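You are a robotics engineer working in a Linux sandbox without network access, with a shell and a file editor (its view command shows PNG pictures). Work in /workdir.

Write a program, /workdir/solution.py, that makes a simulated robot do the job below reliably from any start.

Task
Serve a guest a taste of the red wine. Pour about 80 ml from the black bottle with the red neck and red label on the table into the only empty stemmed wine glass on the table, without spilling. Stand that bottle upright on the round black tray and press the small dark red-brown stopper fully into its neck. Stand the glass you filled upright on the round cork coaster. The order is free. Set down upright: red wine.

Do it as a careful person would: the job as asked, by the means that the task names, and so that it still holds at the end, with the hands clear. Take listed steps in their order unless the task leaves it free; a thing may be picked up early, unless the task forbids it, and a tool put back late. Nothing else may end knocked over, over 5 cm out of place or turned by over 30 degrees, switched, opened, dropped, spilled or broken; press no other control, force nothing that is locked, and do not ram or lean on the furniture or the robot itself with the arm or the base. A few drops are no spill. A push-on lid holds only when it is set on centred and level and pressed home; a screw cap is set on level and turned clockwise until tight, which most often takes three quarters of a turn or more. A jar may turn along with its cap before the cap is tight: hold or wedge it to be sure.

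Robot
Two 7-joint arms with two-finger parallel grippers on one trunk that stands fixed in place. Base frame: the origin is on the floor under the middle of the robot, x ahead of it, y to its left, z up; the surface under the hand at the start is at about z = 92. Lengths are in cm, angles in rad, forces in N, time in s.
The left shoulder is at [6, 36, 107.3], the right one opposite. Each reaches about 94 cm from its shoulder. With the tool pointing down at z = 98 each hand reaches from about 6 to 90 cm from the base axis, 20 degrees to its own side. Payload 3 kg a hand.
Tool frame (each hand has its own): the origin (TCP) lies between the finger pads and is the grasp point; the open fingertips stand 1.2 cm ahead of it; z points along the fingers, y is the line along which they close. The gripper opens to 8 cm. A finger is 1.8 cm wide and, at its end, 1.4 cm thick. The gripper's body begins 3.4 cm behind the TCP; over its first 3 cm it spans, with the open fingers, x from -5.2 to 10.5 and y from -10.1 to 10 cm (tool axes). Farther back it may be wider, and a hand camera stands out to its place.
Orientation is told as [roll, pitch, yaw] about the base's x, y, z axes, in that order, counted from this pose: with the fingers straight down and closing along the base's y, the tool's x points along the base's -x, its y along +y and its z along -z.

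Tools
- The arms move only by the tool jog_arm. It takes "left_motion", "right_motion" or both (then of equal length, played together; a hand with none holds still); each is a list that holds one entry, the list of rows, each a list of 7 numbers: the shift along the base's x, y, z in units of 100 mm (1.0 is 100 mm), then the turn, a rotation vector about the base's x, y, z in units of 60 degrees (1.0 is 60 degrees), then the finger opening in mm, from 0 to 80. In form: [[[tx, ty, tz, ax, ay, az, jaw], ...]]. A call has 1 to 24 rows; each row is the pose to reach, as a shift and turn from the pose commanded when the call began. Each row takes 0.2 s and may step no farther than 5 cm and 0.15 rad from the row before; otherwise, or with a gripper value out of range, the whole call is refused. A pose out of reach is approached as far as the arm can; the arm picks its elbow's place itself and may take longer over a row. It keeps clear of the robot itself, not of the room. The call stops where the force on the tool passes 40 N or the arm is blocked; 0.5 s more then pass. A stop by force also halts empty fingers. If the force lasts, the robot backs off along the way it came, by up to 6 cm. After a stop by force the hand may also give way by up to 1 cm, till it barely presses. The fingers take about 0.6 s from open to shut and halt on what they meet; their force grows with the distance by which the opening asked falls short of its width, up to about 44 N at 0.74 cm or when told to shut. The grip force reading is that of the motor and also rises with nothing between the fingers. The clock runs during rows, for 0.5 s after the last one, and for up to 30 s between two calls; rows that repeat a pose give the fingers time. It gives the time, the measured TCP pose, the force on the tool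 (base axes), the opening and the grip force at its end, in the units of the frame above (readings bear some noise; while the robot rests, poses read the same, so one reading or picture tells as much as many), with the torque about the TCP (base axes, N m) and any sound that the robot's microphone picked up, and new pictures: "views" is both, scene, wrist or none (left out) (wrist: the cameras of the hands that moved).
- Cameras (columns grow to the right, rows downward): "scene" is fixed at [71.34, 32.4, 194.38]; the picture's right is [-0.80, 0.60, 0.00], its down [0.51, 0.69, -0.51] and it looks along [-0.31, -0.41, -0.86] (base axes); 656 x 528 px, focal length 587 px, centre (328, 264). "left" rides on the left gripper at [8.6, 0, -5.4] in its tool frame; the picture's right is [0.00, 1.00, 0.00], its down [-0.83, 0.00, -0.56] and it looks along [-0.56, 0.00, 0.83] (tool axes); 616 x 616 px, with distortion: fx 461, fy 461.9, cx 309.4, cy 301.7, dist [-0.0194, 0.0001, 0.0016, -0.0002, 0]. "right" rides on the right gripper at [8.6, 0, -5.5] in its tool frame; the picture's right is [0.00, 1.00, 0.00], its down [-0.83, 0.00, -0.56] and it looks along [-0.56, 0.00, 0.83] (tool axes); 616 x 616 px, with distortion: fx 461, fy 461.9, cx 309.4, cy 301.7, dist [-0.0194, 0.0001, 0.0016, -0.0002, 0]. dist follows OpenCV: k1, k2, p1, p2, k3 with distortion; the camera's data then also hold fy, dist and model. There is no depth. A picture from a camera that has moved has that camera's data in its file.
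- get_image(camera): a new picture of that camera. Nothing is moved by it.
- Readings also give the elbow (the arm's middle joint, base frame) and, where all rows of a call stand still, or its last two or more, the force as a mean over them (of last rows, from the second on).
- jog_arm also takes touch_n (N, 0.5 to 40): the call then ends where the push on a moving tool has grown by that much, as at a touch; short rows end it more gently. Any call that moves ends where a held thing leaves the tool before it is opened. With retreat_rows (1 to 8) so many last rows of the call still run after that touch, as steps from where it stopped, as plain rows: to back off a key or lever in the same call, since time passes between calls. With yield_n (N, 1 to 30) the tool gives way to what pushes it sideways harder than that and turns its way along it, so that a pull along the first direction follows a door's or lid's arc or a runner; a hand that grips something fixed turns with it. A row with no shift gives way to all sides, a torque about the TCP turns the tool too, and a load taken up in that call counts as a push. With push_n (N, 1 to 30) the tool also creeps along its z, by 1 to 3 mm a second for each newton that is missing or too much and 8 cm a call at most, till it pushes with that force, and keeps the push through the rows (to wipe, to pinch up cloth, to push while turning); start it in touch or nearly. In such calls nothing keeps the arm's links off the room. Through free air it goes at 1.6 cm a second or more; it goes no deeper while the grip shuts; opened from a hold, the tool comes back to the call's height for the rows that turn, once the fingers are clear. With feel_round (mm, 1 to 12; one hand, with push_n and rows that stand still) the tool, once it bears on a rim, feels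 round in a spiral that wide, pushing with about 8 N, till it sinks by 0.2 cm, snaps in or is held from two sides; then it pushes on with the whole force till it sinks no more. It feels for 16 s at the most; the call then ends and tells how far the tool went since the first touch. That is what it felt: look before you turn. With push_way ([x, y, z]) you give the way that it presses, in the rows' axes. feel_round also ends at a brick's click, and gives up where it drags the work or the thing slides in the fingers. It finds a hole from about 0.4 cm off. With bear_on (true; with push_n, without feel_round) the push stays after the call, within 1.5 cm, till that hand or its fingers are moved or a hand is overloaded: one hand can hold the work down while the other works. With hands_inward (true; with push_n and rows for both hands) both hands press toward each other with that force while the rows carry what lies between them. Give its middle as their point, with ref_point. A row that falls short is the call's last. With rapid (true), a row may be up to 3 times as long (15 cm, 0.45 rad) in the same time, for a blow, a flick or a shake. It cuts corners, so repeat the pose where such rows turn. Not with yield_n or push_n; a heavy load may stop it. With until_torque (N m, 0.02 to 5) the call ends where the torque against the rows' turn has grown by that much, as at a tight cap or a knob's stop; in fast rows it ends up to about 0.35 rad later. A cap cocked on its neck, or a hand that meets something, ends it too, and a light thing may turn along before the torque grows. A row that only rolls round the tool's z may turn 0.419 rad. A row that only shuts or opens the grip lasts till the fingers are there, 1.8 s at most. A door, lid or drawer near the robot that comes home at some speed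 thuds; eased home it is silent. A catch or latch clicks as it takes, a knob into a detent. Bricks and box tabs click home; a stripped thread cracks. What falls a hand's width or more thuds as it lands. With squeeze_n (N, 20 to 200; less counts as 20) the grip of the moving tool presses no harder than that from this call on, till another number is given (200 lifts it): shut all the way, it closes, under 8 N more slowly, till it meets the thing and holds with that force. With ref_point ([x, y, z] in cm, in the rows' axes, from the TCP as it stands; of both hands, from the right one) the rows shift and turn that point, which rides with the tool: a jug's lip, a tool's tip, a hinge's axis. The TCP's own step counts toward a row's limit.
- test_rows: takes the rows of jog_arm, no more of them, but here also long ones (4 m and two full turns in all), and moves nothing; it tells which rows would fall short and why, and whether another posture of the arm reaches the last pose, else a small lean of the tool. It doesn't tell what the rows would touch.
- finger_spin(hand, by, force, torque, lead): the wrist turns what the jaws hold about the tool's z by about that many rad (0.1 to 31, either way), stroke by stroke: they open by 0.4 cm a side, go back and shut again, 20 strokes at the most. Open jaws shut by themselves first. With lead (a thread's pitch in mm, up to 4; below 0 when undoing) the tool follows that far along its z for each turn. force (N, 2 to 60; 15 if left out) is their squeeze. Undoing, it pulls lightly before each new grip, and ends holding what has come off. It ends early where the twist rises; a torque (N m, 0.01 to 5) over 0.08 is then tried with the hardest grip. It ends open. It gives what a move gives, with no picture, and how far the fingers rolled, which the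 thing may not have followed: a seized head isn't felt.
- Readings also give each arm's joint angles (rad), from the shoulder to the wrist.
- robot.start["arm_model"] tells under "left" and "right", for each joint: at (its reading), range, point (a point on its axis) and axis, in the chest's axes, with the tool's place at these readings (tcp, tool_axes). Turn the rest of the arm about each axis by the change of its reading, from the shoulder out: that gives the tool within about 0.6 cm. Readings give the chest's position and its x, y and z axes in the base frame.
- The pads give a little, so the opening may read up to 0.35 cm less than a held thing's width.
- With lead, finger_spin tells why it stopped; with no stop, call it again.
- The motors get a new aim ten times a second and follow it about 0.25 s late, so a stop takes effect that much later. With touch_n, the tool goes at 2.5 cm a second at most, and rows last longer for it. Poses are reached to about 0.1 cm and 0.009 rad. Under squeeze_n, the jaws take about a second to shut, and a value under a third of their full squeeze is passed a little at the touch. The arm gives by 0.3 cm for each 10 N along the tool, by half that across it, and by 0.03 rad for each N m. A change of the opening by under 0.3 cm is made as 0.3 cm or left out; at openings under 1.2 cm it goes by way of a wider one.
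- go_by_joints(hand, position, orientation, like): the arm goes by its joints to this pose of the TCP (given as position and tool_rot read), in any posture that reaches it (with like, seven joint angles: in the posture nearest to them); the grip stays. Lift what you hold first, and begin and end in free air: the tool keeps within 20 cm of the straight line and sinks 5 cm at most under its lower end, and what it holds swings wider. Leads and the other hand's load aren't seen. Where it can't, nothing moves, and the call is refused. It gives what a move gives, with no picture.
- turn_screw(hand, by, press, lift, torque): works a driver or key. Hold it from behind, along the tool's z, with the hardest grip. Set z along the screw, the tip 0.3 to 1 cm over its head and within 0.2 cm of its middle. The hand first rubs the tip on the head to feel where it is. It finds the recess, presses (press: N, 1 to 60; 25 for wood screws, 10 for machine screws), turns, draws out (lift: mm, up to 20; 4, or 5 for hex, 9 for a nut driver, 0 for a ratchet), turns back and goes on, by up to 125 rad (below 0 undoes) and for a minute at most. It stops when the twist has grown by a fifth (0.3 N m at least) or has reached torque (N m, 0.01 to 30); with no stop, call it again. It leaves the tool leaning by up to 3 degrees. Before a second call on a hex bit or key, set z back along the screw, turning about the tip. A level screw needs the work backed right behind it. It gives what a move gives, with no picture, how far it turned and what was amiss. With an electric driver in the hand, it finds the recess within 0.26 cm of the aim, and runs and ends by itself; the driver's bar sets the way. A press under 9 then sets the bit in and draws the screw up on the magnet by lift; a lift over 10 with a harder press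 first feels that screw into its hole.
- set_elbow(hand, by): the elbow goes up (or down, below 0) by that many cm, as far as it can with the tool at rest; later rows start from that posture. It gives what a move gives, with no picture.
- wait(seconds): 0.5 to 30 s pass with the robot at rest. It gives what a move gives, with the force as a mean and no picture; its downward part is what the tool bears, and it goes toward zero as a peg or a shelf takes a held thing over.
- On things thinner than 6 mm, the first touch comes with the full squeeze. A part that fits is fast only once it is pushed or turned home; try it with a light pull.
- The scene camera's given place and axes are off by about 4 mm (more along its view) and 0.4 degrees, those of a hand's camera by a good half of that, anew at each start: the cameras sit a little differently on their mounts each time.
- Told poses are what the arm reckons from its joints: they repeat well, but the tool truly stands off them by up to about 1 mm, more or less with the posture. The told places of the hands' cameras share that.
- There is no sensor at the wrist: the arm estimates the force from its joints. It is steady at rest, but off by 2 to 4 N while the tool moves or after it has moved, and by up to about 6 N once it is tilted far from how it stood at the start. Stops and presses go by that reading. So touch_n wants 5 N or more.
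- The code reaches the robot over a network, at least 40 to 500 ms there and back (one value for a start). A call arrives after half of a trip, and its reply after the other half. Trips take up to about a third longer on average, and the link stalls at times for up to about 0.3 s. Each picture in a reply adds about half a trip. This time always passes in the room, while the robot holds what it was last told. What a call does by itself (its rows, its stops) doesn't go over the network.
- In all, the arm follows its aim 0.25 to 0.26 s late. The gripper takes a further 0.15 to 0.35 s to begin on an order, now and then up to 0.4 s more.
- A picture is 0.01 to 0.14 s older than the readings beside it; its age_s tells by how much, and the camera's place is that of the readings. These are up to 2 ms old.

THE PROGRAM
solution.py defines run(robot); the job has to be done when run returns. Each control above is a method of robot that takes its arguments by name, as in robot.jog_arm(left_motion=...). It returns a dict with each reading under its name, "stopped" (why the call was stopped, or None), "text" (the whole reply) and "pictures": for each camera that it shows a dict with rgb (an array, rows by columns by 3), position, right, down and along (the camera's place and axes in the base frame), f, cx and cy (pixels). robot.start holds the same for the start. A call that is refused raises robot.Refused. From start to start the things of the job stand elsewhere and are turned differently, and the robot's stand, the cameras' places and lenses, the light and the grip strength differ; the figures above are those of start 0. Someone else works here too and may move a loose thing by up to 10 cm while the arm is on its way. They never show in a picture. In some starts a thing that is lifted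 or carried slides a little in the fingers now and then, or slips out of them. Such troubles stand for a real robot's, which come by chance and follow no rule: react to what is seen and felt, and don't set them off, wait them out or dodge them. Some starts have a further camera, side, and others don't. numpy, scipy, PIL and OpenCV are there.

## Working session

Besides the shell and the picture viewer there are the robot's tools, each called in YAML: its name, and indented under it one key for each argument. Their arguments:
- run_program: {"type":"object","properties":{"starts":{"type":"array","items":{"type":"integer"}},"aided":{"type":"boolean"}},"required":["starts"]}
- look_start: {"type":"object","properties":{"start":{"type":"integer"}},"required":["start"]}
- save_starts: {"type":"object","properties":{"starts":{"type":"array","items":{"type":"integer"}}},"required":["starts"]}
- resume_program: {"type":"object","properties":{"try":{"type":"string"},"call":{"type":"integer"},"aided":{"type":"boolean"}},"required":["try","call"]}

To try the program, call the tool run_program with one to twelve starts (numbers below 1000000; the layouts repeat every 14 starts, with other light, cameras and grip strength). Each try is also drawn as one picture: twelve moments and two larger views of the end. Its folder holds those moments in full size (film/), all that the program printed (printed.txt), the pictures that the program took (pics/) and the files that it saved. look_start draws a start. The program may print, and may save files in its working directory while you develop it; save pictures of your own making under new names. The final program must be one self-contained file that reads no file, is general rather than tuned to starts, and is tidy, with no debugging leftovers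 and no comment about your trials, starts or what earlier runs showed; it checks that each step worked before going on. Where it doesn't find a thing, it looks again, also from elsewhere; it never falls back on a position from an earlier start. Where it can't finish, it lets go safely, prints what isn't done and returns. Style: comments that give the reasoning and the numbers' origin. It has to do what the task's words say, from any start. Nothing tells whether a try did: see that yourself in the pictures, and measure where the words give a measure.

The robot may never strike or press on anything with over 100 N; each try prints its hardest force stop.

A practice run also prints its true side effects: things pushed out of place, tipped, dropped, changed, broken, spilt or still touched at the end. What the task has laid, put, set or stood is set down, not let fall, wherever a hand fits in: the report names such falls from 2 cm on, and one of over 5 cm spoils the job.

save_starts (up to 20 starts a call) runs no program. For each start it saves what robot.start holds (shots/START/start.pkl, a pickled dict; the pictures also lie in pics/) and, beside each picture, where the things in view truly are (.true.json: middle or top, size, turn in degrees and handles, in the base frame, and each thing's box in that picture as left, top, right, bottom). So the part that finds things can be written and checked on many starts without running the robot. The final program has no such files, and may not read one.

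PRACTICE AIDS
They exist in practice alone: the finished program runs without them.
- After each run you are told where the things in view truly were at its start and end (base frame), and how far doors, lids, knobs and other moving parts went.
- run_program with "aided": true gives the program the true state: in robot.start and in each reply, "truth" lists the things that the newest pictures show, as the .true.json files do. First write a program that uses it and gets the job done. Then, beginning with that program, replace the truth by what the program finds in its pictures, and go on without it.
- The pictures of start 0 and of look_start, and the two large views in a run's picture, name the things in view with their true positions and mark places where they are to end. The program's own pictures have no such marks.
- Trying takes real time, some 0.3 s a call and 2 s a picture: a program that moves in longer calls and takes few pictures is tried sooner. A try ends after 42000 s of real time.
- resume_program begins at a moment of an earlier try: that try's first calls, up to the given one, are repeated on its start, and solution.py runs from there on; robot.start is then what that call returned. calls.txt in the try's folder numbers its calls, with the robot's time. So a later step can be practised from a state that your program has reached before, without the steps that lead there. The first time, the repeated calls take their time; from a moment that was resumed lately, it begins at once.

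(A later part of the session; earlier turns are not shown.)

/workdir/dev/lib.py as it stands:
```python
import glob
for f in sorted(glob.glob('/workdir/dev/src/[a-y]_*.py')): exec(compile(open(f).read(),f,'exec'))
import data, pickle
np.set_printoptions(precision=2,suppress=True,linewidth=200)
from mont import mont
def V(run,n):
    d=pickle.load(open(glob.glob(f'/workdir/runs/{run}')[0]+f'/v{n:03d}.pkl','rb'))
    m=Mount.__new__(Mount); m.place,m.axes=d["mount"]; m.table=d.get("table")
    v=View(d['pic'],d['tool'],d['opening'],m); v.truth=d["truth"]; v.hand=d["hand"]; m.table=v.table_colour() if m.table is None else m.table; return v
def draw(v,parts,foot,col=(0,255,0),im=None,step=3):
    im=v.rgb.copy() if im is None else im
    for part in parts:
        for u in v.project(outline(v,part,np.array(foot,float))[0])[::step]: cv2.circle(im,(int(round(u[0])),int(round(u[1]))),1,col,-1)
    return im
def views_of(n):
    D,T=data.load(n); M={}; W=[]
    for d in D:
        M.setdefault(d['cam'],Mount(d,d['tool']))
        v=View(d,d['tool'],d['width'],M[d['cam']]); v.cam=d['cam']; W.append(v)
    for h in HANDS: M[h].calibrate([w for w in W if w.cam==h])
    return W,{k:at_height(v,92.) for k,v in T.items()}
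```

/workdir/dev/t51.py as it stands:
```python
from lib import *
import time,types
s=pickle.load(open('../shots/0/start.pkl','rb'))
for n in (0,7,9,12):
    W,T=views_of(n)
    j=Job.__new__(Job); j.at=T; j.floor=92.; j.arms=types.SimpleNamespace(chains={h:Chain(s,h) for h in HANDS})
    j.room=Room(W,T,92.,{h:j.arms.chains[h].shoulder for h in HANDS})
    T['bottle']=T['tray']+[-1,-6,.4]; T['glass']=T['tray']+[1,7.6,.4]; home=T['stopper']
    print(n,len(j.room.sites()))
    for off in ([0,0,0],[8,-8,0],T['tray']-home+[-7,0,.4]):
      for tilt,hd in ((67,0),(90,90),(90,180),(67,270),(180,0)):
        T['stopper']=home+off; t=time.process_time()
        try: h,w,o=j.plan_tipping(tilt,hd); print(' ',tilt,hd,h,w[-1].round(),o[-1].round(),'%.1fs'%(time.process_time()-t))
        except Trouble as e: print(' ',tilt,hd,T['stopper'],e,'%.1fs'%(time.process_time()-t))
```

```bash
cd /workdir/dev && ls -d ../runs/00[67]* | tr '\n' ' '; sed -i 's/for n in (0,7,9,12):/for n in (14,21,23,26):/; s/    W,T=views_of(n)/    W=[V(f"018_start{n}",k) for k in range(7)]; W[0].mount.table=V(f"018_start{n}",8).mount.table; T={k:at_height(v,92.) for k,v in data.truth(n).items()}/' t51.py && python3 t51.py
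```

```text
../runs/006_start14 ../runs/006_start15 ../runs/006_start16 ../runs/006_start17 ../runs/007_start18 ../runs/007_start19 ../runs/007_start20 ../runs/007_start21 ../runs/007_start22 ../runs/007_start23 ../runs/007_start24 ../runs/007_start25 ../runs/007_start26 ../runs/007_start27 14 192
  67 0 left [ 32.  12.  94.   0.  90. 180.] [ 28.  -2.  97. -15.  31. 180.] 8.0s
  90 90 left [ 32.  12.  94.  90.  90. 180.] [ 28.  -2.  97. -15.  31. 180.] 8.4s
  90 180 right [ 32.  12.  94. 180. 112. 180.] [ 28.   7.  97.  18.  31. 180.] 0.3s
  67 270 left [ 32.  12.  94. 270. 100. 180.] [ 28.  -2.  97. -15.  33. 180.] 7.5s
  180 0 right [ 32.  12.  94. 180. 112. 180.] [ 28.   7.  97.  18.  31. 180.] 0.7s
  67 0 [40.  4. 92.] no hand can get at the fallen stopper 0.0s
  90 90 [40.  4. 92.] no hand can get at the fallen stopper 0.0s
  90 180 [40.  4. 92.] no hand can get at the fallen stopper 0.0s
  67 270 [40.  4. 92.] no hand can get at the fallen stopper 0.0s
  180 0 [40.  4. 92.] no hand can get at the fallen stopper 0.0s
  67 0 left [ 43.   2.  94. 180. 112. 180.] [ 25.  -8.  97. -22. 112. 180.] 0.2s
  90 90 [43.3  2.2 92.4] no hand can get at the fallen stopper 0.0s
  90 180 left [ 43.   2.  94. 180. 112. 180.] [ 28.  -2.  97. -15.  31. 180.] 0.4s
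  67 270 [43.3  2.2 92.4] no hand can get at the fallen stopper 0.0s
  180 0 left [ 43.   2.  94. 180. 112. 180.] [ 28.  -2.  97. -15.  31. 180.] 0.4s
21 214
  67 0 left [ 32.   7.  94.   0. 100. 180.] [ 34.   4.  97.  -4.  33. 180.] 0.2s
  90 90 left [ 32.   7.  94.  90. 112. 180.] [ 34.   4.  97.  -4.  31. 180.] 0.1s
  90 180 left [ 32.   7.  94. 180. 112. 180.] [ 34.   4.  97.  -4.  31. 180.] 0.1s
  67 270 left [ 32.   7.  94. 270. 100. 180.] [ 34.   4.  97.  -4.  33. 180.] 0.3s
  180 0 left [ 32.   7.  94.  45. 112. 180.] [ 34.   4.  97.  -4.  31. 180.] 0.1s
  67 0 left [ 40.  -1.  94.   0.  90. 180.] [ 40.  -2.  97.  -3.  31. 180.] 0.1s
  90 90 left [ 40.  -1.  94.  90. 112. 180.] [ 40.  -2.  97.  -3.  31. 180.] 0.1s
  90 180 left [ 40.  -1.  94. 180. 112. 180.] [ 40.  -2.  97.  -3.  31. 180.] 0.1s
  67 270 left [ 40.  -1.  94. 270. 100. 180.] [ 40.  -2.  97.  -3.  33. 180.] 0.2s
  180 0 left [ 40.  -1.  94. 180. 112. 180.] [ 40.  -2.  97.  -3.  31. 180.] 0.1s
  67 0 left [ 55.   8.  94. 180. 112. 180.] [ 34.   4.  97. -34. 112. 180.] 0.1s
  90 90 [54.6  7.7 92.4] no hand can get at the fallen stopper 0.0s
  90 180 left [ 55.   8.  94. 180. 112. 180.] [ 40.   7.  97. -25.  31. 180.] 0.1s
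  67 270 [54.6  7.7 92.4] no hand can get at the fallen stopper 0.0s
  180 0 left [ 55.   8.  94. 180. 112. 180.] [ 40.   7.  97. -25.  31. 180.] 0.1s
23 182
  67 0 [32. 22. 92.] no hand can get at the fallen stopper 2.1s
  90 90 [32. 22. 92.] no hand can get at the fallen stopper 2.3s
  90 180 [32. 22. 92.] no hand can get at the fallen stopper 2.1s
  67 270 [32. 22. 92.] no hand can get at the fallen stopper 2.4s
  180 0 [32. 22. 92.] no hand can get at the fallen stopper 9.1s
  67 0 [40. 14. 92.] no hand can get at the fallen stopper 0.0s
  90 90 [40. 14. 92.] no hand can get at the fallen stopper 0.0s
  90 180 [40. 14. 92.] no hand can get at the fallen stopper 0.0s
  67 270 [40. 14. 92.] no hand can get at the fallen stopper 0.0s
  180 0 [40. 14. 92.] no hand can get at the fallen stopper 0.0s
  67 0 left [ 48.  20.  94. 180. 112. 180.] [ 31.  34.  97.  10. 112. 180.] 0.2s
  90 90 [48.3 20.  92.4] no hand can get at the fallen stopper 0.0s
  90 180 left [ 48.  20.  94. 180. 112. 180.] [ 43.  -2.  97.  -1.  31. 180.] 4.5s
  67 270 [48.3 20.  92.4] no hand can get at the fallen stopper 0.0s
  180 0 left [ 48.  20.  94. 180. 112. 180.] [ 43.  -2.  97.  -1.  31. 180.] 4.8s
26 205
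  67 0 right [ 32.  17.  94.   0.  90. 180.] [ 28.  22.  97.  24.  31. 180.] 0.3s
  90 90 [32. 17. 92.] no hand can get at the fallen stopper 0.0s
  90 180 right [ 32.  17.  94. 180. 112. 180.] [ 28.  22.  97.  24.  31. 180.] 0.3s
  67 270 [32. 17. 92.] no hand can get at the fallen stopper 0.0s
  180 0 right [ 32.  17.  94. 180. 112. 180.] [ 28.  22.  97.  24.  31. 180.] 0.3s
  67 0 [40.  9. 92.] no hand can get at the fallen stopper 0.0s
  90 90 [40.  9. 92.] no hand can get at the fallen stopper 0.0s
  90 180 [40.  9. 92.] no hand can get at the fallen stopper 0.0s
  67 270 [40.  9. 92.] no hand can get at the fallen stopper 0.0s
  180 0 left [ 40.   9.  94. 135. 112. 180.] [ 31.   4.  97.  -7.  31. 180.] 0.1s
  67 0 left [ 44.  14.  94. 180. 112. 180.] [ 28.  -2.  97. -15. 112. 180.] 0.4s
  90 90 [44.1 14.4 92.4] no hand can get at the fallen stopper 0.0s
  90 180 left [ 44.  14.  94. 180. 112. 180.] [ 31.   4.  97.  -7.  31. 180.] 0.1s
  67 270 [44.1 14.4 92.4] no hand can get at the fallen stopper 0.0s
  180 0 left [ 44.  14.  94. 180. 112. 180.] [ 31.   4.  97.  -7.  31. 180.] 0.1s
```

```bash
cd /workdir/dev; ls; wc -l src/*.py; cat build.sh; cat ed.py
```

```text
base.py
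build.sh
data.py
e1.py
ed.py
ex1.py
ex2.py
ex3.py
ex4.py
ex5.py
holds.py
hooks.py
lib.py
mont.py
o.png
o1.png
p1.py
p2.py
p3.py
p4.py
prof.py
rooms.pkl
src
src_017
src_018
t1.py
t10.py
t11.py
t12.py
t13.py
t14.py
t15.py
t16.py
t17.py
t18.py
t19.py
t2.py
t20.py
t21.py
t22.py
t23.py
t24.py
t25.py
t26.py
t27.py
t28.py
t29.py
t3.py
t30.py
t31.py
t32.py
t33.py
t34.py
t35.py
t36.py
t36b.py
t37.py
t38.py
t39.py
t4.py
t40.py
t41.py
t42.py
t43.py
t44.py
t45.py
t46.py
t47.py
t48.py
t49.py
t5.py
t50.py
t51.py
t6.py
t7.py
t8.py
t9.py
z0.py
z1.py
z2.py
z3.py
z4.py
  119 src/a_head.py
  158 src/b_view.py
  177 src/c_find.py
  100 src/d_room.py
  258 src/e_arm.py
  196 src/f_pour.py
  609 src/g_job.py
 1617 total
#!/bin/bash
cd /workdir/dev
if [ -z "$1" ]; then cat src/*.py > ../solution.py; else cat src/*.py hooks.py "$@" > ../solution.py; fi
python3 -m py_compile ../solution.py
def sub(f,a,b,n=1):
    f='/workdir/dev/src/'+f
    s=open(f).read(); assert s.count(a)>=1,(f,a); open(f,'w').write(s.replace(a,b) if n==0 else s.replace(a,b,n))
def cut(f,a,b,new):
    f='/workdir/dev/src/'+f
    s=open(f).read(); i=s.index(a); j=s.index(b,i) if b else len(s); open(f,'w').write(s[:i]+new+s[j:])
```

```bash
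cd /workdir/dev; cat src/a_head.py src/b_view.py
```

```text
"""Serve a taste of red wine with the two-armed robot.

The empty glass and the bottle are first brought to the tray, where both hands reach
them and nothing stands in the way. The right hand pours while the left hand's camera
reads the level. Then the bottle is stood on the tray and stoppered, and the glass is
taken to the coaster.

Lengths are in cm, forces in N and angles in degrees unless noted. Heights of things
count from their foot. Their shapes were measured in close pictures and with the jaws.
"""
import time
import warnings
from itertools import product

import cv2
import numpy as np
from scipy import ndimage, sparse
from scipy.sparse.csgraph import dijkstra
from scipy.spatial.transform import Rotation

HANDS = ("left", "right")
UP = np.array([0.0, 0.0, 1.0])
TABLE_Z = 92.0                          # as told; checked against the pictures
AREA = (16.0, 104.0, -62.0, 56.0)       # x and y limits of what the arms can work on

# Outlines as (height, radius) pairs.
GLASS_FOOT = [(0.2, 3.85)]
GLASS_BOWL = [(9.5, 1.9), (10, 2.45), (11, 3.3), (12, 3.8), (13, 4.1), (14, 4.27), (15, 4.3),
              (16, 4.27), (17, 4.15), (18, 4.0), (19, 3.8), (20, 3.6), (21.2, 3.3)]
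STOPPER_HEAD = [(1.7, 1.52), (3.2, 1.65), (3.4, 1.4)]
PLUG = [(0, 0.77), (0.3, 0.92), (1.7, 0.92)]
GLASS_H, BOTTLE_H, STOPPER_H, PLUG_H = 21.2, 33.3, 3.4, 1.7
BOTTLE_R, TRAY_FLOOR, COASTER_H = 3.75, 0.4, 0.6
# What the bowl holds (ml) up to a height, from its outline.
CAPACITY = np.array([(9.5, 0), (10, 6), (11, 29), (12, 64.5), (13, 109), (14, 159), (15, 212)])


class Trouble(Exception):
    """A step can't be finished."""


def other_hand(hand):
    return "right" if hand == "left" else "left"


# ---------------------------------------------------------------- geometry

FINGERS_DOWN = np.diag([-1.0, 1.0, -1.0])


def turn(vector):
    return cv2.Rodrigues(np.asarray(vector, float))[0]


def turn_between(start, end):
    return Rotation.from_matrix(end @ start.T).as_rotvec()


def axes_of(rpy):
    return Rotation.from_euler("xyz", rpy).as_matrix() @ FINGERS_DOWN


def rpy_of(axes):
    with warnings.catch_warnings():         # level fingers sit at the Euler angles' pole
        warnings.simplefilter("ignore")
        return Rotation.from_matrix(axes @ FINGERS_DOWN).as_euler("xyz")


def aim(heading, dip, roll):
    """Tool axes for fingers that point along heading and dip below the level.

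    At roll 0 the camera is under the hand, at +-180 on top of it.
    """
    heading, dip, roll = np.radians([heading, dip, roll])
    return turn([0, 0, heading]) @ turn([0, dip - np.pi / 2, 0]) @ FINGERS_DOWN @ turn([0, 0, roll])


def pose_of(place, axes):
    """A pose is (x, y, z, heading, dip, roll) of the TCP, with the angles of aim()."""
    heading = bearing(axes[:, 2])
    dip = np.degrees(np.arctan2(-axes[2, 2], length(axes[:2, 2])))
    return np.array([*place, heading, dip, bearing(axes[:, 0] @ aim(heading, dip, 0)) % 360])


def pose_at(place, like):
    return np.append(place, like[3:])


def toward(heading):
    heading = np.radians(heading)
    return np.stack([np.cos(heading), np.sin(heading)], -1)


def bearing(vector):
    return np.degrees(np.arctan2(vector[..., 1], vector[..., 0]))


def length(vector):
    return np.linalg.norm(vector, axis=-1)


def grid(box, step):
    xs, ys = np.arange(box[0], box[1], step), np.arange(box[2], box[3], step)
    return np.stack(np.meshgrid(xs, ys, indexing="ij"), -1)


def at_height(xy, z):
    xy = np.asarray(xy, float)
    return np.concatenate([xy, np.broadcast_to(z, xy.shape[:-1])[..., None]], -1)


def circle(centre, radius, count=72):
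    return centre + at_height(radius * toward(np.arange(count) * 360.0 / count), 0.0)


def rings(part):
    """Points on the surface of a round part that stands at the origin."""
    return np.vstack([circle(height * UP, radius) for height, radius in part])


# ---------------------------------------------------------------- pictures

def blur(image, sigma):
    return cv2.GaussianBlur(image, (0, 0), sigma)


def sample(image, pixels):
    """Interpolated values of an image at an array of (column, row) places; 0 outside it."""
    flat = np.nan_to_num(pixels).reshape(-1, 2).astype(np.float32)
    padded = np.resize(flat, (-(-len(flat) // 1000), 1000, 2))      # remap wants short rows
    values = cv2.remap(image, padded, None, cv2.INTER_LINEAR)
    return values.reshape(-1, *image.shape[2:])[:len(flat)].reshape(pixels.shape[:-1] + image.shape[2:])


def ramp(value, low, high):
    return np.clip((value - low) / (high - low), 0, 1)


# The corner where a dark pad meets its white finger: its place in the tool frame with
# open jaws, its mean pixel over many camera mountings, and its two edges in pixels.
PAD_CORNER = np.array([0.99, 4.91, -0.6])
PAD_PIXELS = np.array([[40.8, 495.0], [576.7, 494.8]])
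PAD_EDGES = np.array([[29.5, -56.0], [28.5, 49.0]])
# What a finger hides, as points in the tool frame counted from its pad's face.
FINGER = np.array([[x, y, z] for x in (-1.3, 1.3) for y, z in ((-0.3, 1.6), (1.6, 1.6), (-0.3, -1.2), (4.5, -3.4), (1.2, -3.4))])


class Mount:
    """Where a hand's camera sits in the tool frame, and the colour that it gives the table."""

    def __init__(self, picture, tool):
        self.axes = np.array([picture["right"], picture["down"], picture["along"]]) @ tool[1]
        self.place = (np.array(picture["position"]) - tool[0]) @ tool[1]
        self.table = None

    def calibrate(self, views):
        """Correct the place from where the open fingers show in these views.

        The told place is off by some 2 mm, too much for the 3 mm of play round the glass.
        The fingers are so near that their shift in the picture is due to the place alone.
        """
        self.table = np.median([view.table_colour() for view in views], 0)
        pixels = []
        for side in (0, 1):
            places = PAD_PIXELS[side] + grid((-45, 45.1, -45, 45.1), 0.5).reshape(-1, 2)
            pixels.append(places[sum(view.pad_corner_fit(places, side) for view in views).argmax()])
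        rays = (np.array(pixels) - views[0].centre) / views[0].focal
        rays /= 1 + views[0].dist[0] * (rays ** 2).sum(1, keepdims=True)
        depth = 2 * PAD_CORNER[1] / (rays[1, 0] - rays[0, 0])
        place = PAD_CORNER * [1, 0, 1] - depth * np.append(rays.mean(0), 1) @ self.axes
        if abs(pixels[0][1] - pixels[1][1]) < 10 and length(place - self.place) < 1.1:
            self.place = place


class View:
    """One picture of a hand camera, with the measures that the finders work on."""

    def __init__(self, picture, tool, opening, mount):
        self.rgb, self.tool, self.opening, self.mount = picture["rgb"], tool, opening, mount
        self.axes = mount.axes @ tool[1].T
        self.focal = np.array([picture["f"], picture.get("fy", picture["f"])])
        self.centre = np.array([picture["cx"], picture["cy"]])
        self.dist = picture.get("dist", np.zeros(5))
        # Logarithms make contrast and colour independent of exposure and colour cast.
        self.log = np.log(self.rgb.astype(np.float32) + 8)
        self.free = np.zeros(self.rgb.shape[:2], np.float32)
        self.free[3:-3, 3:-3] = 1
        for side in (-1, 1):
            finger = (FINGER + [0, opening / 2, 0]) * [1, side, 1]
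            self.free *= 1 - self.cover(tool[0] + finger @ tool[1].T)
        self.layers = {}

    @property
    def eye(self):
        return self.tool[0] + self.tool[1] @ self.mount.place

    def shrunk(self, factor):
        """The same view with fewer pixels, in which a search catches edges from farther off."""
        rgb = cv2.resize(self.rgb, None, fx=1 / factor, fy=1 / factor, interpolation=cv2.INTER_AREA)
        (f, fy), (cx, cy) = self.focal / factor, (self.centre + 0.5) / factor - 0.5
        return View(dict(rgb=rgb, f=f, fy=fy, cx=cx, cy=cy, dist=self.dist), self.tool, self.opening, self.mount)

    def project(self, points):
        """Pixels of points; far outside the picture for points beside or behind the camera."""
        local = (np.asarray(points, float) - self.eye) @ self.axes.T
        depth = np.maximum(local[..., 2:], 0.3 * length(local)[..., None] + 1e-6)
        x, y = np.moveaxis(local[..., :2] / depth, -1, 0)
        k1, k2, p1, p2, _ = self.dist
        r2 = x * x + y * y
        gain = 1 + r2 * (k1 + r2 * k2)
        bent = np.stack([x * gain + 2 * p1 * x * y + p2 * (r2 + 2 * x * x),
                         y * gain + 2 * p2 * x * y + p1 * (r2 + 2 * y * y)], -1)
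        return np.where(local[..., 2:] > 0, self.centre + self.focal * bent, -1e3)

    def ray(self, pixel):
        """The direction in which a pixel looks, of length 1 along the camera's axis."""
        slope = (pixel - self.centre) / self.focal
        return np.append(slope / (1 + self.dist[0] * slope @ slope), 1) @ self.axes

    def cover(self, points):
        """A mask of what the hull of these points covers."""
        hull = cv2.convexHull(self.project(points).astype(np.float32))
        return cv2.fillConvexPoly(np.zeros_like(self.free), hull.astype(np.int32), 1)

    def layer(self, name):
        if not self.layers:
            self.make_layers()
        return self.layers[name]

    def colour(self):
        """Lightness, redness and yellowness of each pixel."""
        red, green, blue = np.moveaxis(blur(self.log, 1.2), -1, 0)
        return np.stack([(red + green + blue) / 3, red - green, green - blue], -1)

    def table_colour(self):
        """The commonest brown on the near part of the table, sought from that wood in average light."""
        pixels = self.project(at_height(grid((24, 84, -40, 40), 0.5), TABLE_Z))
        seen = sample(self.colour(), pixels)[sample(self.free, pixels) > 0.99]
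        table = np.array([4.45, 0.2, 0.31])
        for reach in ((0.9, 0.14, 0.2), (0.5, 0.09, 0.14), (0.5, 0.09, 0.14)):
            alike = (np.abs(seen - table) < reach).all(1)
            if alike.sum() > 100:
                table = np.median(seen[alike], 0)
        return table

    def make_layers(self):
        """Colours are told against the table's own, which cancels the camera's cast."""
        light, reddish, yellowish = np.moveaxis(self.colour() - self.mount.table.astype(np.float32), -1, 0)
        # The grain and shadows of the wood stay within these limits.
        wood = ((light > -0.8) & (light < 0.55) & (reddish > -0.1) & (yellowish > -0.17)
                & (yellowish < 0.3) & (np.abs(reddish - 0.4 * yellowish) < 0.09))
        sharp = blur(self.log, 0.8)
        self.layers = {
            "wood": wood.astype(np.float32),
            "grey": ramp(-reddish, 0.04, 0.11) * ramp(-light, -1.0, -0.8),
            "dark": ramp(-light, 0.3, 0.7),
            "dim": ramp(-light, -0.35, 0.1),
            "bright": ramp(light, 0.4, 0.75),
            "cork": ramp(light, 0.3, 0.6) * ramp(yellowish, -0.12, -0.02),
            "red": ramp(reddish, 0.3, 0.6),
            "maroon": ramp(reddish - 0.6 * yellowish, 0.04, 0.14),
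            "light": sharp.mean(2),
            "slope": np.dstack([cv2.Sobel(sharp, -1, 1, 0), cv2.Sobel(sharp, -1, 0, 1)]) / 8,
        }

    def pad_corner_fit(self, places, side):
        """How well each place shows both dark-to-light edges of a pad's corner."""
        mirror = np.array([1 - 2 * side, 1])
        light, fit = blur(self.log.mean(2), 0.8), 1.0
        for edge in PAD_EDGES:
            outward = np.array([-abs(edge[1]), edge[0] * np.sign(edge[1])]) / length(edge) * mirror
            line = places[:, None] + np.linspace(0.15, 0.9, 12)[:, None] * edge * mirror
            inside = sample(np.ones_like(light), line + 1.2 * outward) > 0.99
            step = (sample(light, line + 1.2 * outward) - sample(light, line - 1.2 * outward)) * inside
            fit = fit * np.sqrt(np.maximum(step.sum(1) / np.maximum(inside.sum(1), 6), 0))
        return fit
```

```bash
cd /workdir/dev; cat src/c_find.py
```

```text
# ---------------------------------------------------------------- finding things

# Every thing of the job is round and stands upright, so two numbers place it.
#   marks: (layer, height, inner radius, outer radius, wanted): that ring, seen in the plane
#          at that height, should show that layer (1) or not (0); "round" asks for edges
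#          that run along the ring. They tell the thing from its neighbours.
#   parts: convex pieces whose outlines give the exact place.
#   least: the lowest score that is believed.
THINGS = {
    "tray": dict(
        marks=[("grey", 0.4, 0, 12, 1), ("wood", 2.4, 12.5, 14, 0), ("round", 2.4, 14.1, 14.5, 1)],
        parts=[[(2.4, 14.5)]], least=0.08),
    "coaster": dict(
        marks=[("bright", 0.6, 0, 4.6, 1), ("bright", 0.6, 5.4, 6.4, 0), ("round", 0.6, 4.8, 5.2, 1)],
        parts=[[(0, 5.0), (0.6, 5.0)]], least=0.07),
    "stopper": dict(
        marks=[("maroon", 3.4, 0, 1.3, 1), ("maroon", 2.6, 2.6, 3.4, 0), ("round", 3.4, 1.45, 1.75, 1)],
        parts=[STOPPER_HEAD, STOPPER_HEAD[2:]], least=0.04),
    "bottle": dict(
        marks=[("red", 28.6, 0, 0.7, 1), ("red", 30.4, 0, 0.7, 1), ("red", 29.5, 4.0, 5.0, 0), ("wood", 18, 0, 2.5, 0), ("round", 33.3, 1.3, 1.7, 1)],
        parts=[[(26.5, 1.52), (33.0, 1.56)], [(32.85, 1.6)], [(33.3, 0.95)]], least=0.008),
    "glass": dict(
        marks=[("round", 21.2, 3.15, 3.35, 1), ("round", 0.2, 3.7, 3.95, 1), ("wood", 11.5, 0, 2.5, 1), ("red", 11.5, 0, 2.5, 0)],
        parts=[[(21.2, 3.25)], GLASS_BOWL, GLASS_FOOT], least=0.009),
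}
# On the tray, grey shows through the bowl as well as wood, and the foot hardly shows.
MOVED_GLASS = dict(
    marks=[("round", 21.2, 3.15, 3.35, 1), ("round", 14, 4.15, 4.55, 1), ("dark", 11.5, 0, 2.5, 0), ("red", 11.5, 0, 2.5, 0)],
    parts=THINGS["glass"]["parts"], least=0.014)
STOPPERED_BOTTLE = dict(
    marks=[("red", 28.6, 0, 0.7, 1), ("red", 29.5, 4.0, 5.0, 0), ("maroon", 35.0, 0, 1.3, 1), ("round", 35.0, 1.45, 1.75, 1)],
    parts=[[(26.5, 1.52), (34.8, 1.65), (35.0, 1.4)], [(35.0, 1.4)]], least=0.008)
# How the stopper may come to rest: the tilt of its axis, and the height of its head's middle.
RESTS = {0: 2.55, 67: 1.8, 90: 1.62, 180: 0.85}


def filled_glass(amount):
    """The glass with that much wine in it, whose surface shows as a dim disc and hides the foot."""
    level = np.interp(amount, *CAPACITY.T[::-1])
    radius = np.interp(level, *np.transpose(GLASS_BOWL))
    return dict(marks=[("round", 21.2, 3.15, 3.35, 1), ("round", level, radius - 0.2, radius + 0.2, 1),
                       ("dim", level, 0, 0.8 * radius, 1), ("red", level, 0, 0.8 * radius, 0)],
                parts=[[(21.2, 3.25)], GLASS_BOWL], least=0.022)


def mark_map(views, mark, floor, box, step):
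    """Mean over the views of how well one mark is met, for a thing at each place of the box."""
    layer, height, inner, outer, wanted = mark
    cells = int(outer / step) + 2
    offsets = grid((-cells, cells + 0.5, -cells, cells + 0.5), 1.0) * step
    radius = length(offsets)
    ring = (ramp(radius, inner - step, inner) * ramp(-radius, -outer - step, -outer)).astype(np.float32)
    ring /= ring.sum()
    spin = 2 * np.radians(bearing(offsets))
    places = grid(box, step)
    wider = places[0, 0] + (grid((0, places.shape[0] + 2 * cells, 0, places.shape[1] + 2 * cells), 1.0) - cells) * step

    def spread(image, kernel):
        return cv2.filter2D(image, -1, kernel.astype(np.float32))[cells:-cells, cells:-cells]

    total = cover = 0.0
    for view in views:
        pixels = view.project(at_height(wider, floor + height))
        free = sample(view.free, pixels)
        if layer == "round":
            # The edge direction as a doubled angle: light and dark lines count alike, and
            # straight wood grain cancels round the ring. 0.03 is the slope of mere grain.
            light = sample(view.layer("light"), pixels)
            gx, gy = cv2.Sobel(light, -1, 0, 1) / 8, cv2.Sobel(light, -1, 1, 0) / 8
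            weight = free / (blur(gx * gx + gy * gy, 0.8) + 0.03 ** 2)
            met = (spread(blur(gx * gx - gy * gy, 0.8) * weight, ring * np.cos(spin))
                   + spread(blur(2 * gx * gy, 0.8) * weight, ring * np.sin(spin)))
            met = cv2.dilate(met, np.ones((3, 3), np.uint8))    # views disagree by a cell
        else:
            shown = sample(view.layer(layer), pixels)
            met = spread((shown if wanted else 1 - shown) * free, ring)
        total, cover = total + met, cover + spread(free, ring)
    return np.maximum(total, 0) / (cover + 0.1 * len(views))


def outline(view, part, foot, lean=np.eye(3)):
    """Points on the edge of a convex part as this view sees it, and the edge's normals in pixels."""
    points = rings(part) @ lean.T + foot
    pixels = view.project(points)
    corners = cv2.convexHull(pixels.astype(np.float32), returnPoints=False).ravel()
    corners = np.append(corners, corners[0])
    run = np.append(0, np.cumsum(length(np.diff(pixels[corners], axis=0))))
    even = np.linspace(0, run[-1], 100, endpoint=False)
    points = np.stack([np.interp(even, run, values) for values in points[corners].T], -1)
    pixels = view.project(points)
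    along = np.roll(pixels, -1, 0) - np.roll(pixels, 1, 0)
    return points, along[:, ::-1] * [1, -1] / (length(along)[:, None] + 1e-9)


def edge_fit(views, parts, foot, shifts, lean=np.eye(3)):
    """How sharply the views show the parts' outlines for the thing at foot plus each shift."""
    total = cover = 0.0
    for view in views:
        for part in parts:
            points, normals = outline(view, part, foot, lean)
            pixels = view.project(points + shifts[:, None])
            slope = view.layer("slope")
            gx, gy = sample(slope[..., :3], pixels), sample(slope[..., 3:], pixels)
            across = length(gx * normals[:, :1] + gy * normals[:, 1:])
            along = length(gx * normals[:, 1:] - gy * normals[:, :1])
            # Saturating, so that a few glints don't outweigh a faint but whole edge.
            edge = np.maximum(across - along, 0)
            free = sample(view.free, pixels)
            total, cover = total + (edge / (edge + 0.08) * free).sum(1), cover + free.sum(1)
    return total / (cover + 20)


def refine(views, parts, foot, reach=0.9, free_height=False):
    """The foot that fits the outlines best, by ever finer search, and the fit's quality."""
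    foot = np.array(foot, float)
    for span, count in ((reach, 13), (reach / 5, 7), (reach / 15, 7)):
        steps = np.linspace(-span, span, count)
        shifts = np.stack(np.meshgrid(steps, steps, steps if free_height else [0.0]), -1).reshape(-1, 3)
        fit = edge_fit(views, parts, foot, shifts)
        foot += shifts[fit.argmax()]
    return foot, fit.max()


def find(views, thing, floor, box, taken=()):
    """The likeliest foot of a thing within the box and away from taken places, and its score."""
    # A glass's rim is a line of 2 pixels, so the search grid's cells may span 1.5 at most.
    top = max(mark[1] for mark in thing["marks"])
    middle = np.array([np.mean(box[:2]), np.mean(box[2:]), floor + top])
    step = np.clip(min(1.5 * length(view.eye - middle) / view.focal[0] for view in views), 0.06, 0.2)
    step = 0.2 if box == AREA else step
    score = np.prod([mark_map(views, mark, floor, box, step) for mark in thing["marks"]], 0)
    places, found = grid(box, step), []
    for place in taken:
        score[length(places - place[:2]) < 5] = 0
    for _ in range(4):
        best = np.unravel_index(score.argmax(), score.shape)
        foot, fit = refine(views, thing["parts"], at_height(places[best], floor), 4.5 * step)
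        found.append((foot, score[best] * fit))
        score[length(places - places[best]) < 2] = 0
    return max(found, key=lambda item: item[1])


def rest_fit(view, middle, tilt, heading):
    """How well a view shows the maroon head with its middle there, and the light plug where it then lies."""
    lean = turn([0, 0, np.radians(heading)]) @ turn([0, np.radians(tilt), 0])
    head, plug = (view.cover((rings(part) - RESTS[0] * UP) @ lean.T + middle) for part in (STOPPER_HEAD, PLUG))
    near = view.cover(middle + rings([(-1, 3.3), (1, 3.3)])) * view.free > 0
    head, plug, maroon, cork = head[near], plug[near], view.layer("maroon")[near], view.layer("cork")[near]
    if (view.eye - middle) @ lean[:, 2] > 0:
        plug = plug * (1 - head)
    else:
        head = head * (1 - plug)
    # Overlap by union. The allowance keeps a plug that is hidden, and rightly unseen, from counting as a miss.
    allowance = 0.03 * head.sum() + 1
    return np.prod([(np.minimum(drawn, seen).sum() + allowance) / (np.maximum(drawn, seen).sum() + allowance)
                    for drawn, seen in ((head, maroon), (plug, cork * (1 - maroon)))])


def find_rest(views, ground, place, reach, bottle):
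    """The stopper within reach of a place, however it lies: score, foot, tilt, and the heading of its head."""
    found = [(0.0, place, 0, 0)]
    for view in views:
        red_bottle = view.cover(bottle + rings([(0, 4.3), (23, 4.3), (BOTTLE_H + 1, 2.2)]))
        patches = (view.layer("maroon") * view.free * (1 - red_bottle) > 0.5).astype(np.uint8)
        stats, centres = cv2.connectedComponentsWithStats(patches)[2:]
        for area, ray in zip(stats[1:, cv2.CC_STAT_AREA], map(view.ray, centres[1:])):
            depth = (view.eye[2] - place[2] - 1.7) / max(-ray[2], 0.01)
            xy = (view.eye + depth * ray)[:2]
            # The head covers 5 to 10 square cm, by the side that it shows.
            if length(xy - place[:2]) > reach or not 3 < area * depth ** 2 / view.focal.prod() < 15:
                continue
            for tilt, height in RESTS.items():
                middle = view.eye + ray * (ground(xy) + height - view.eye[2]) / ray[2]
                found += [(rest_fit(view, middle, tilt, heading), middle - height * UP, tilt, heading)
                          for heading in range(0, 360 if tilt % 180 else 1, 10)]
    return max(found, key=lambda item: item[0])
```

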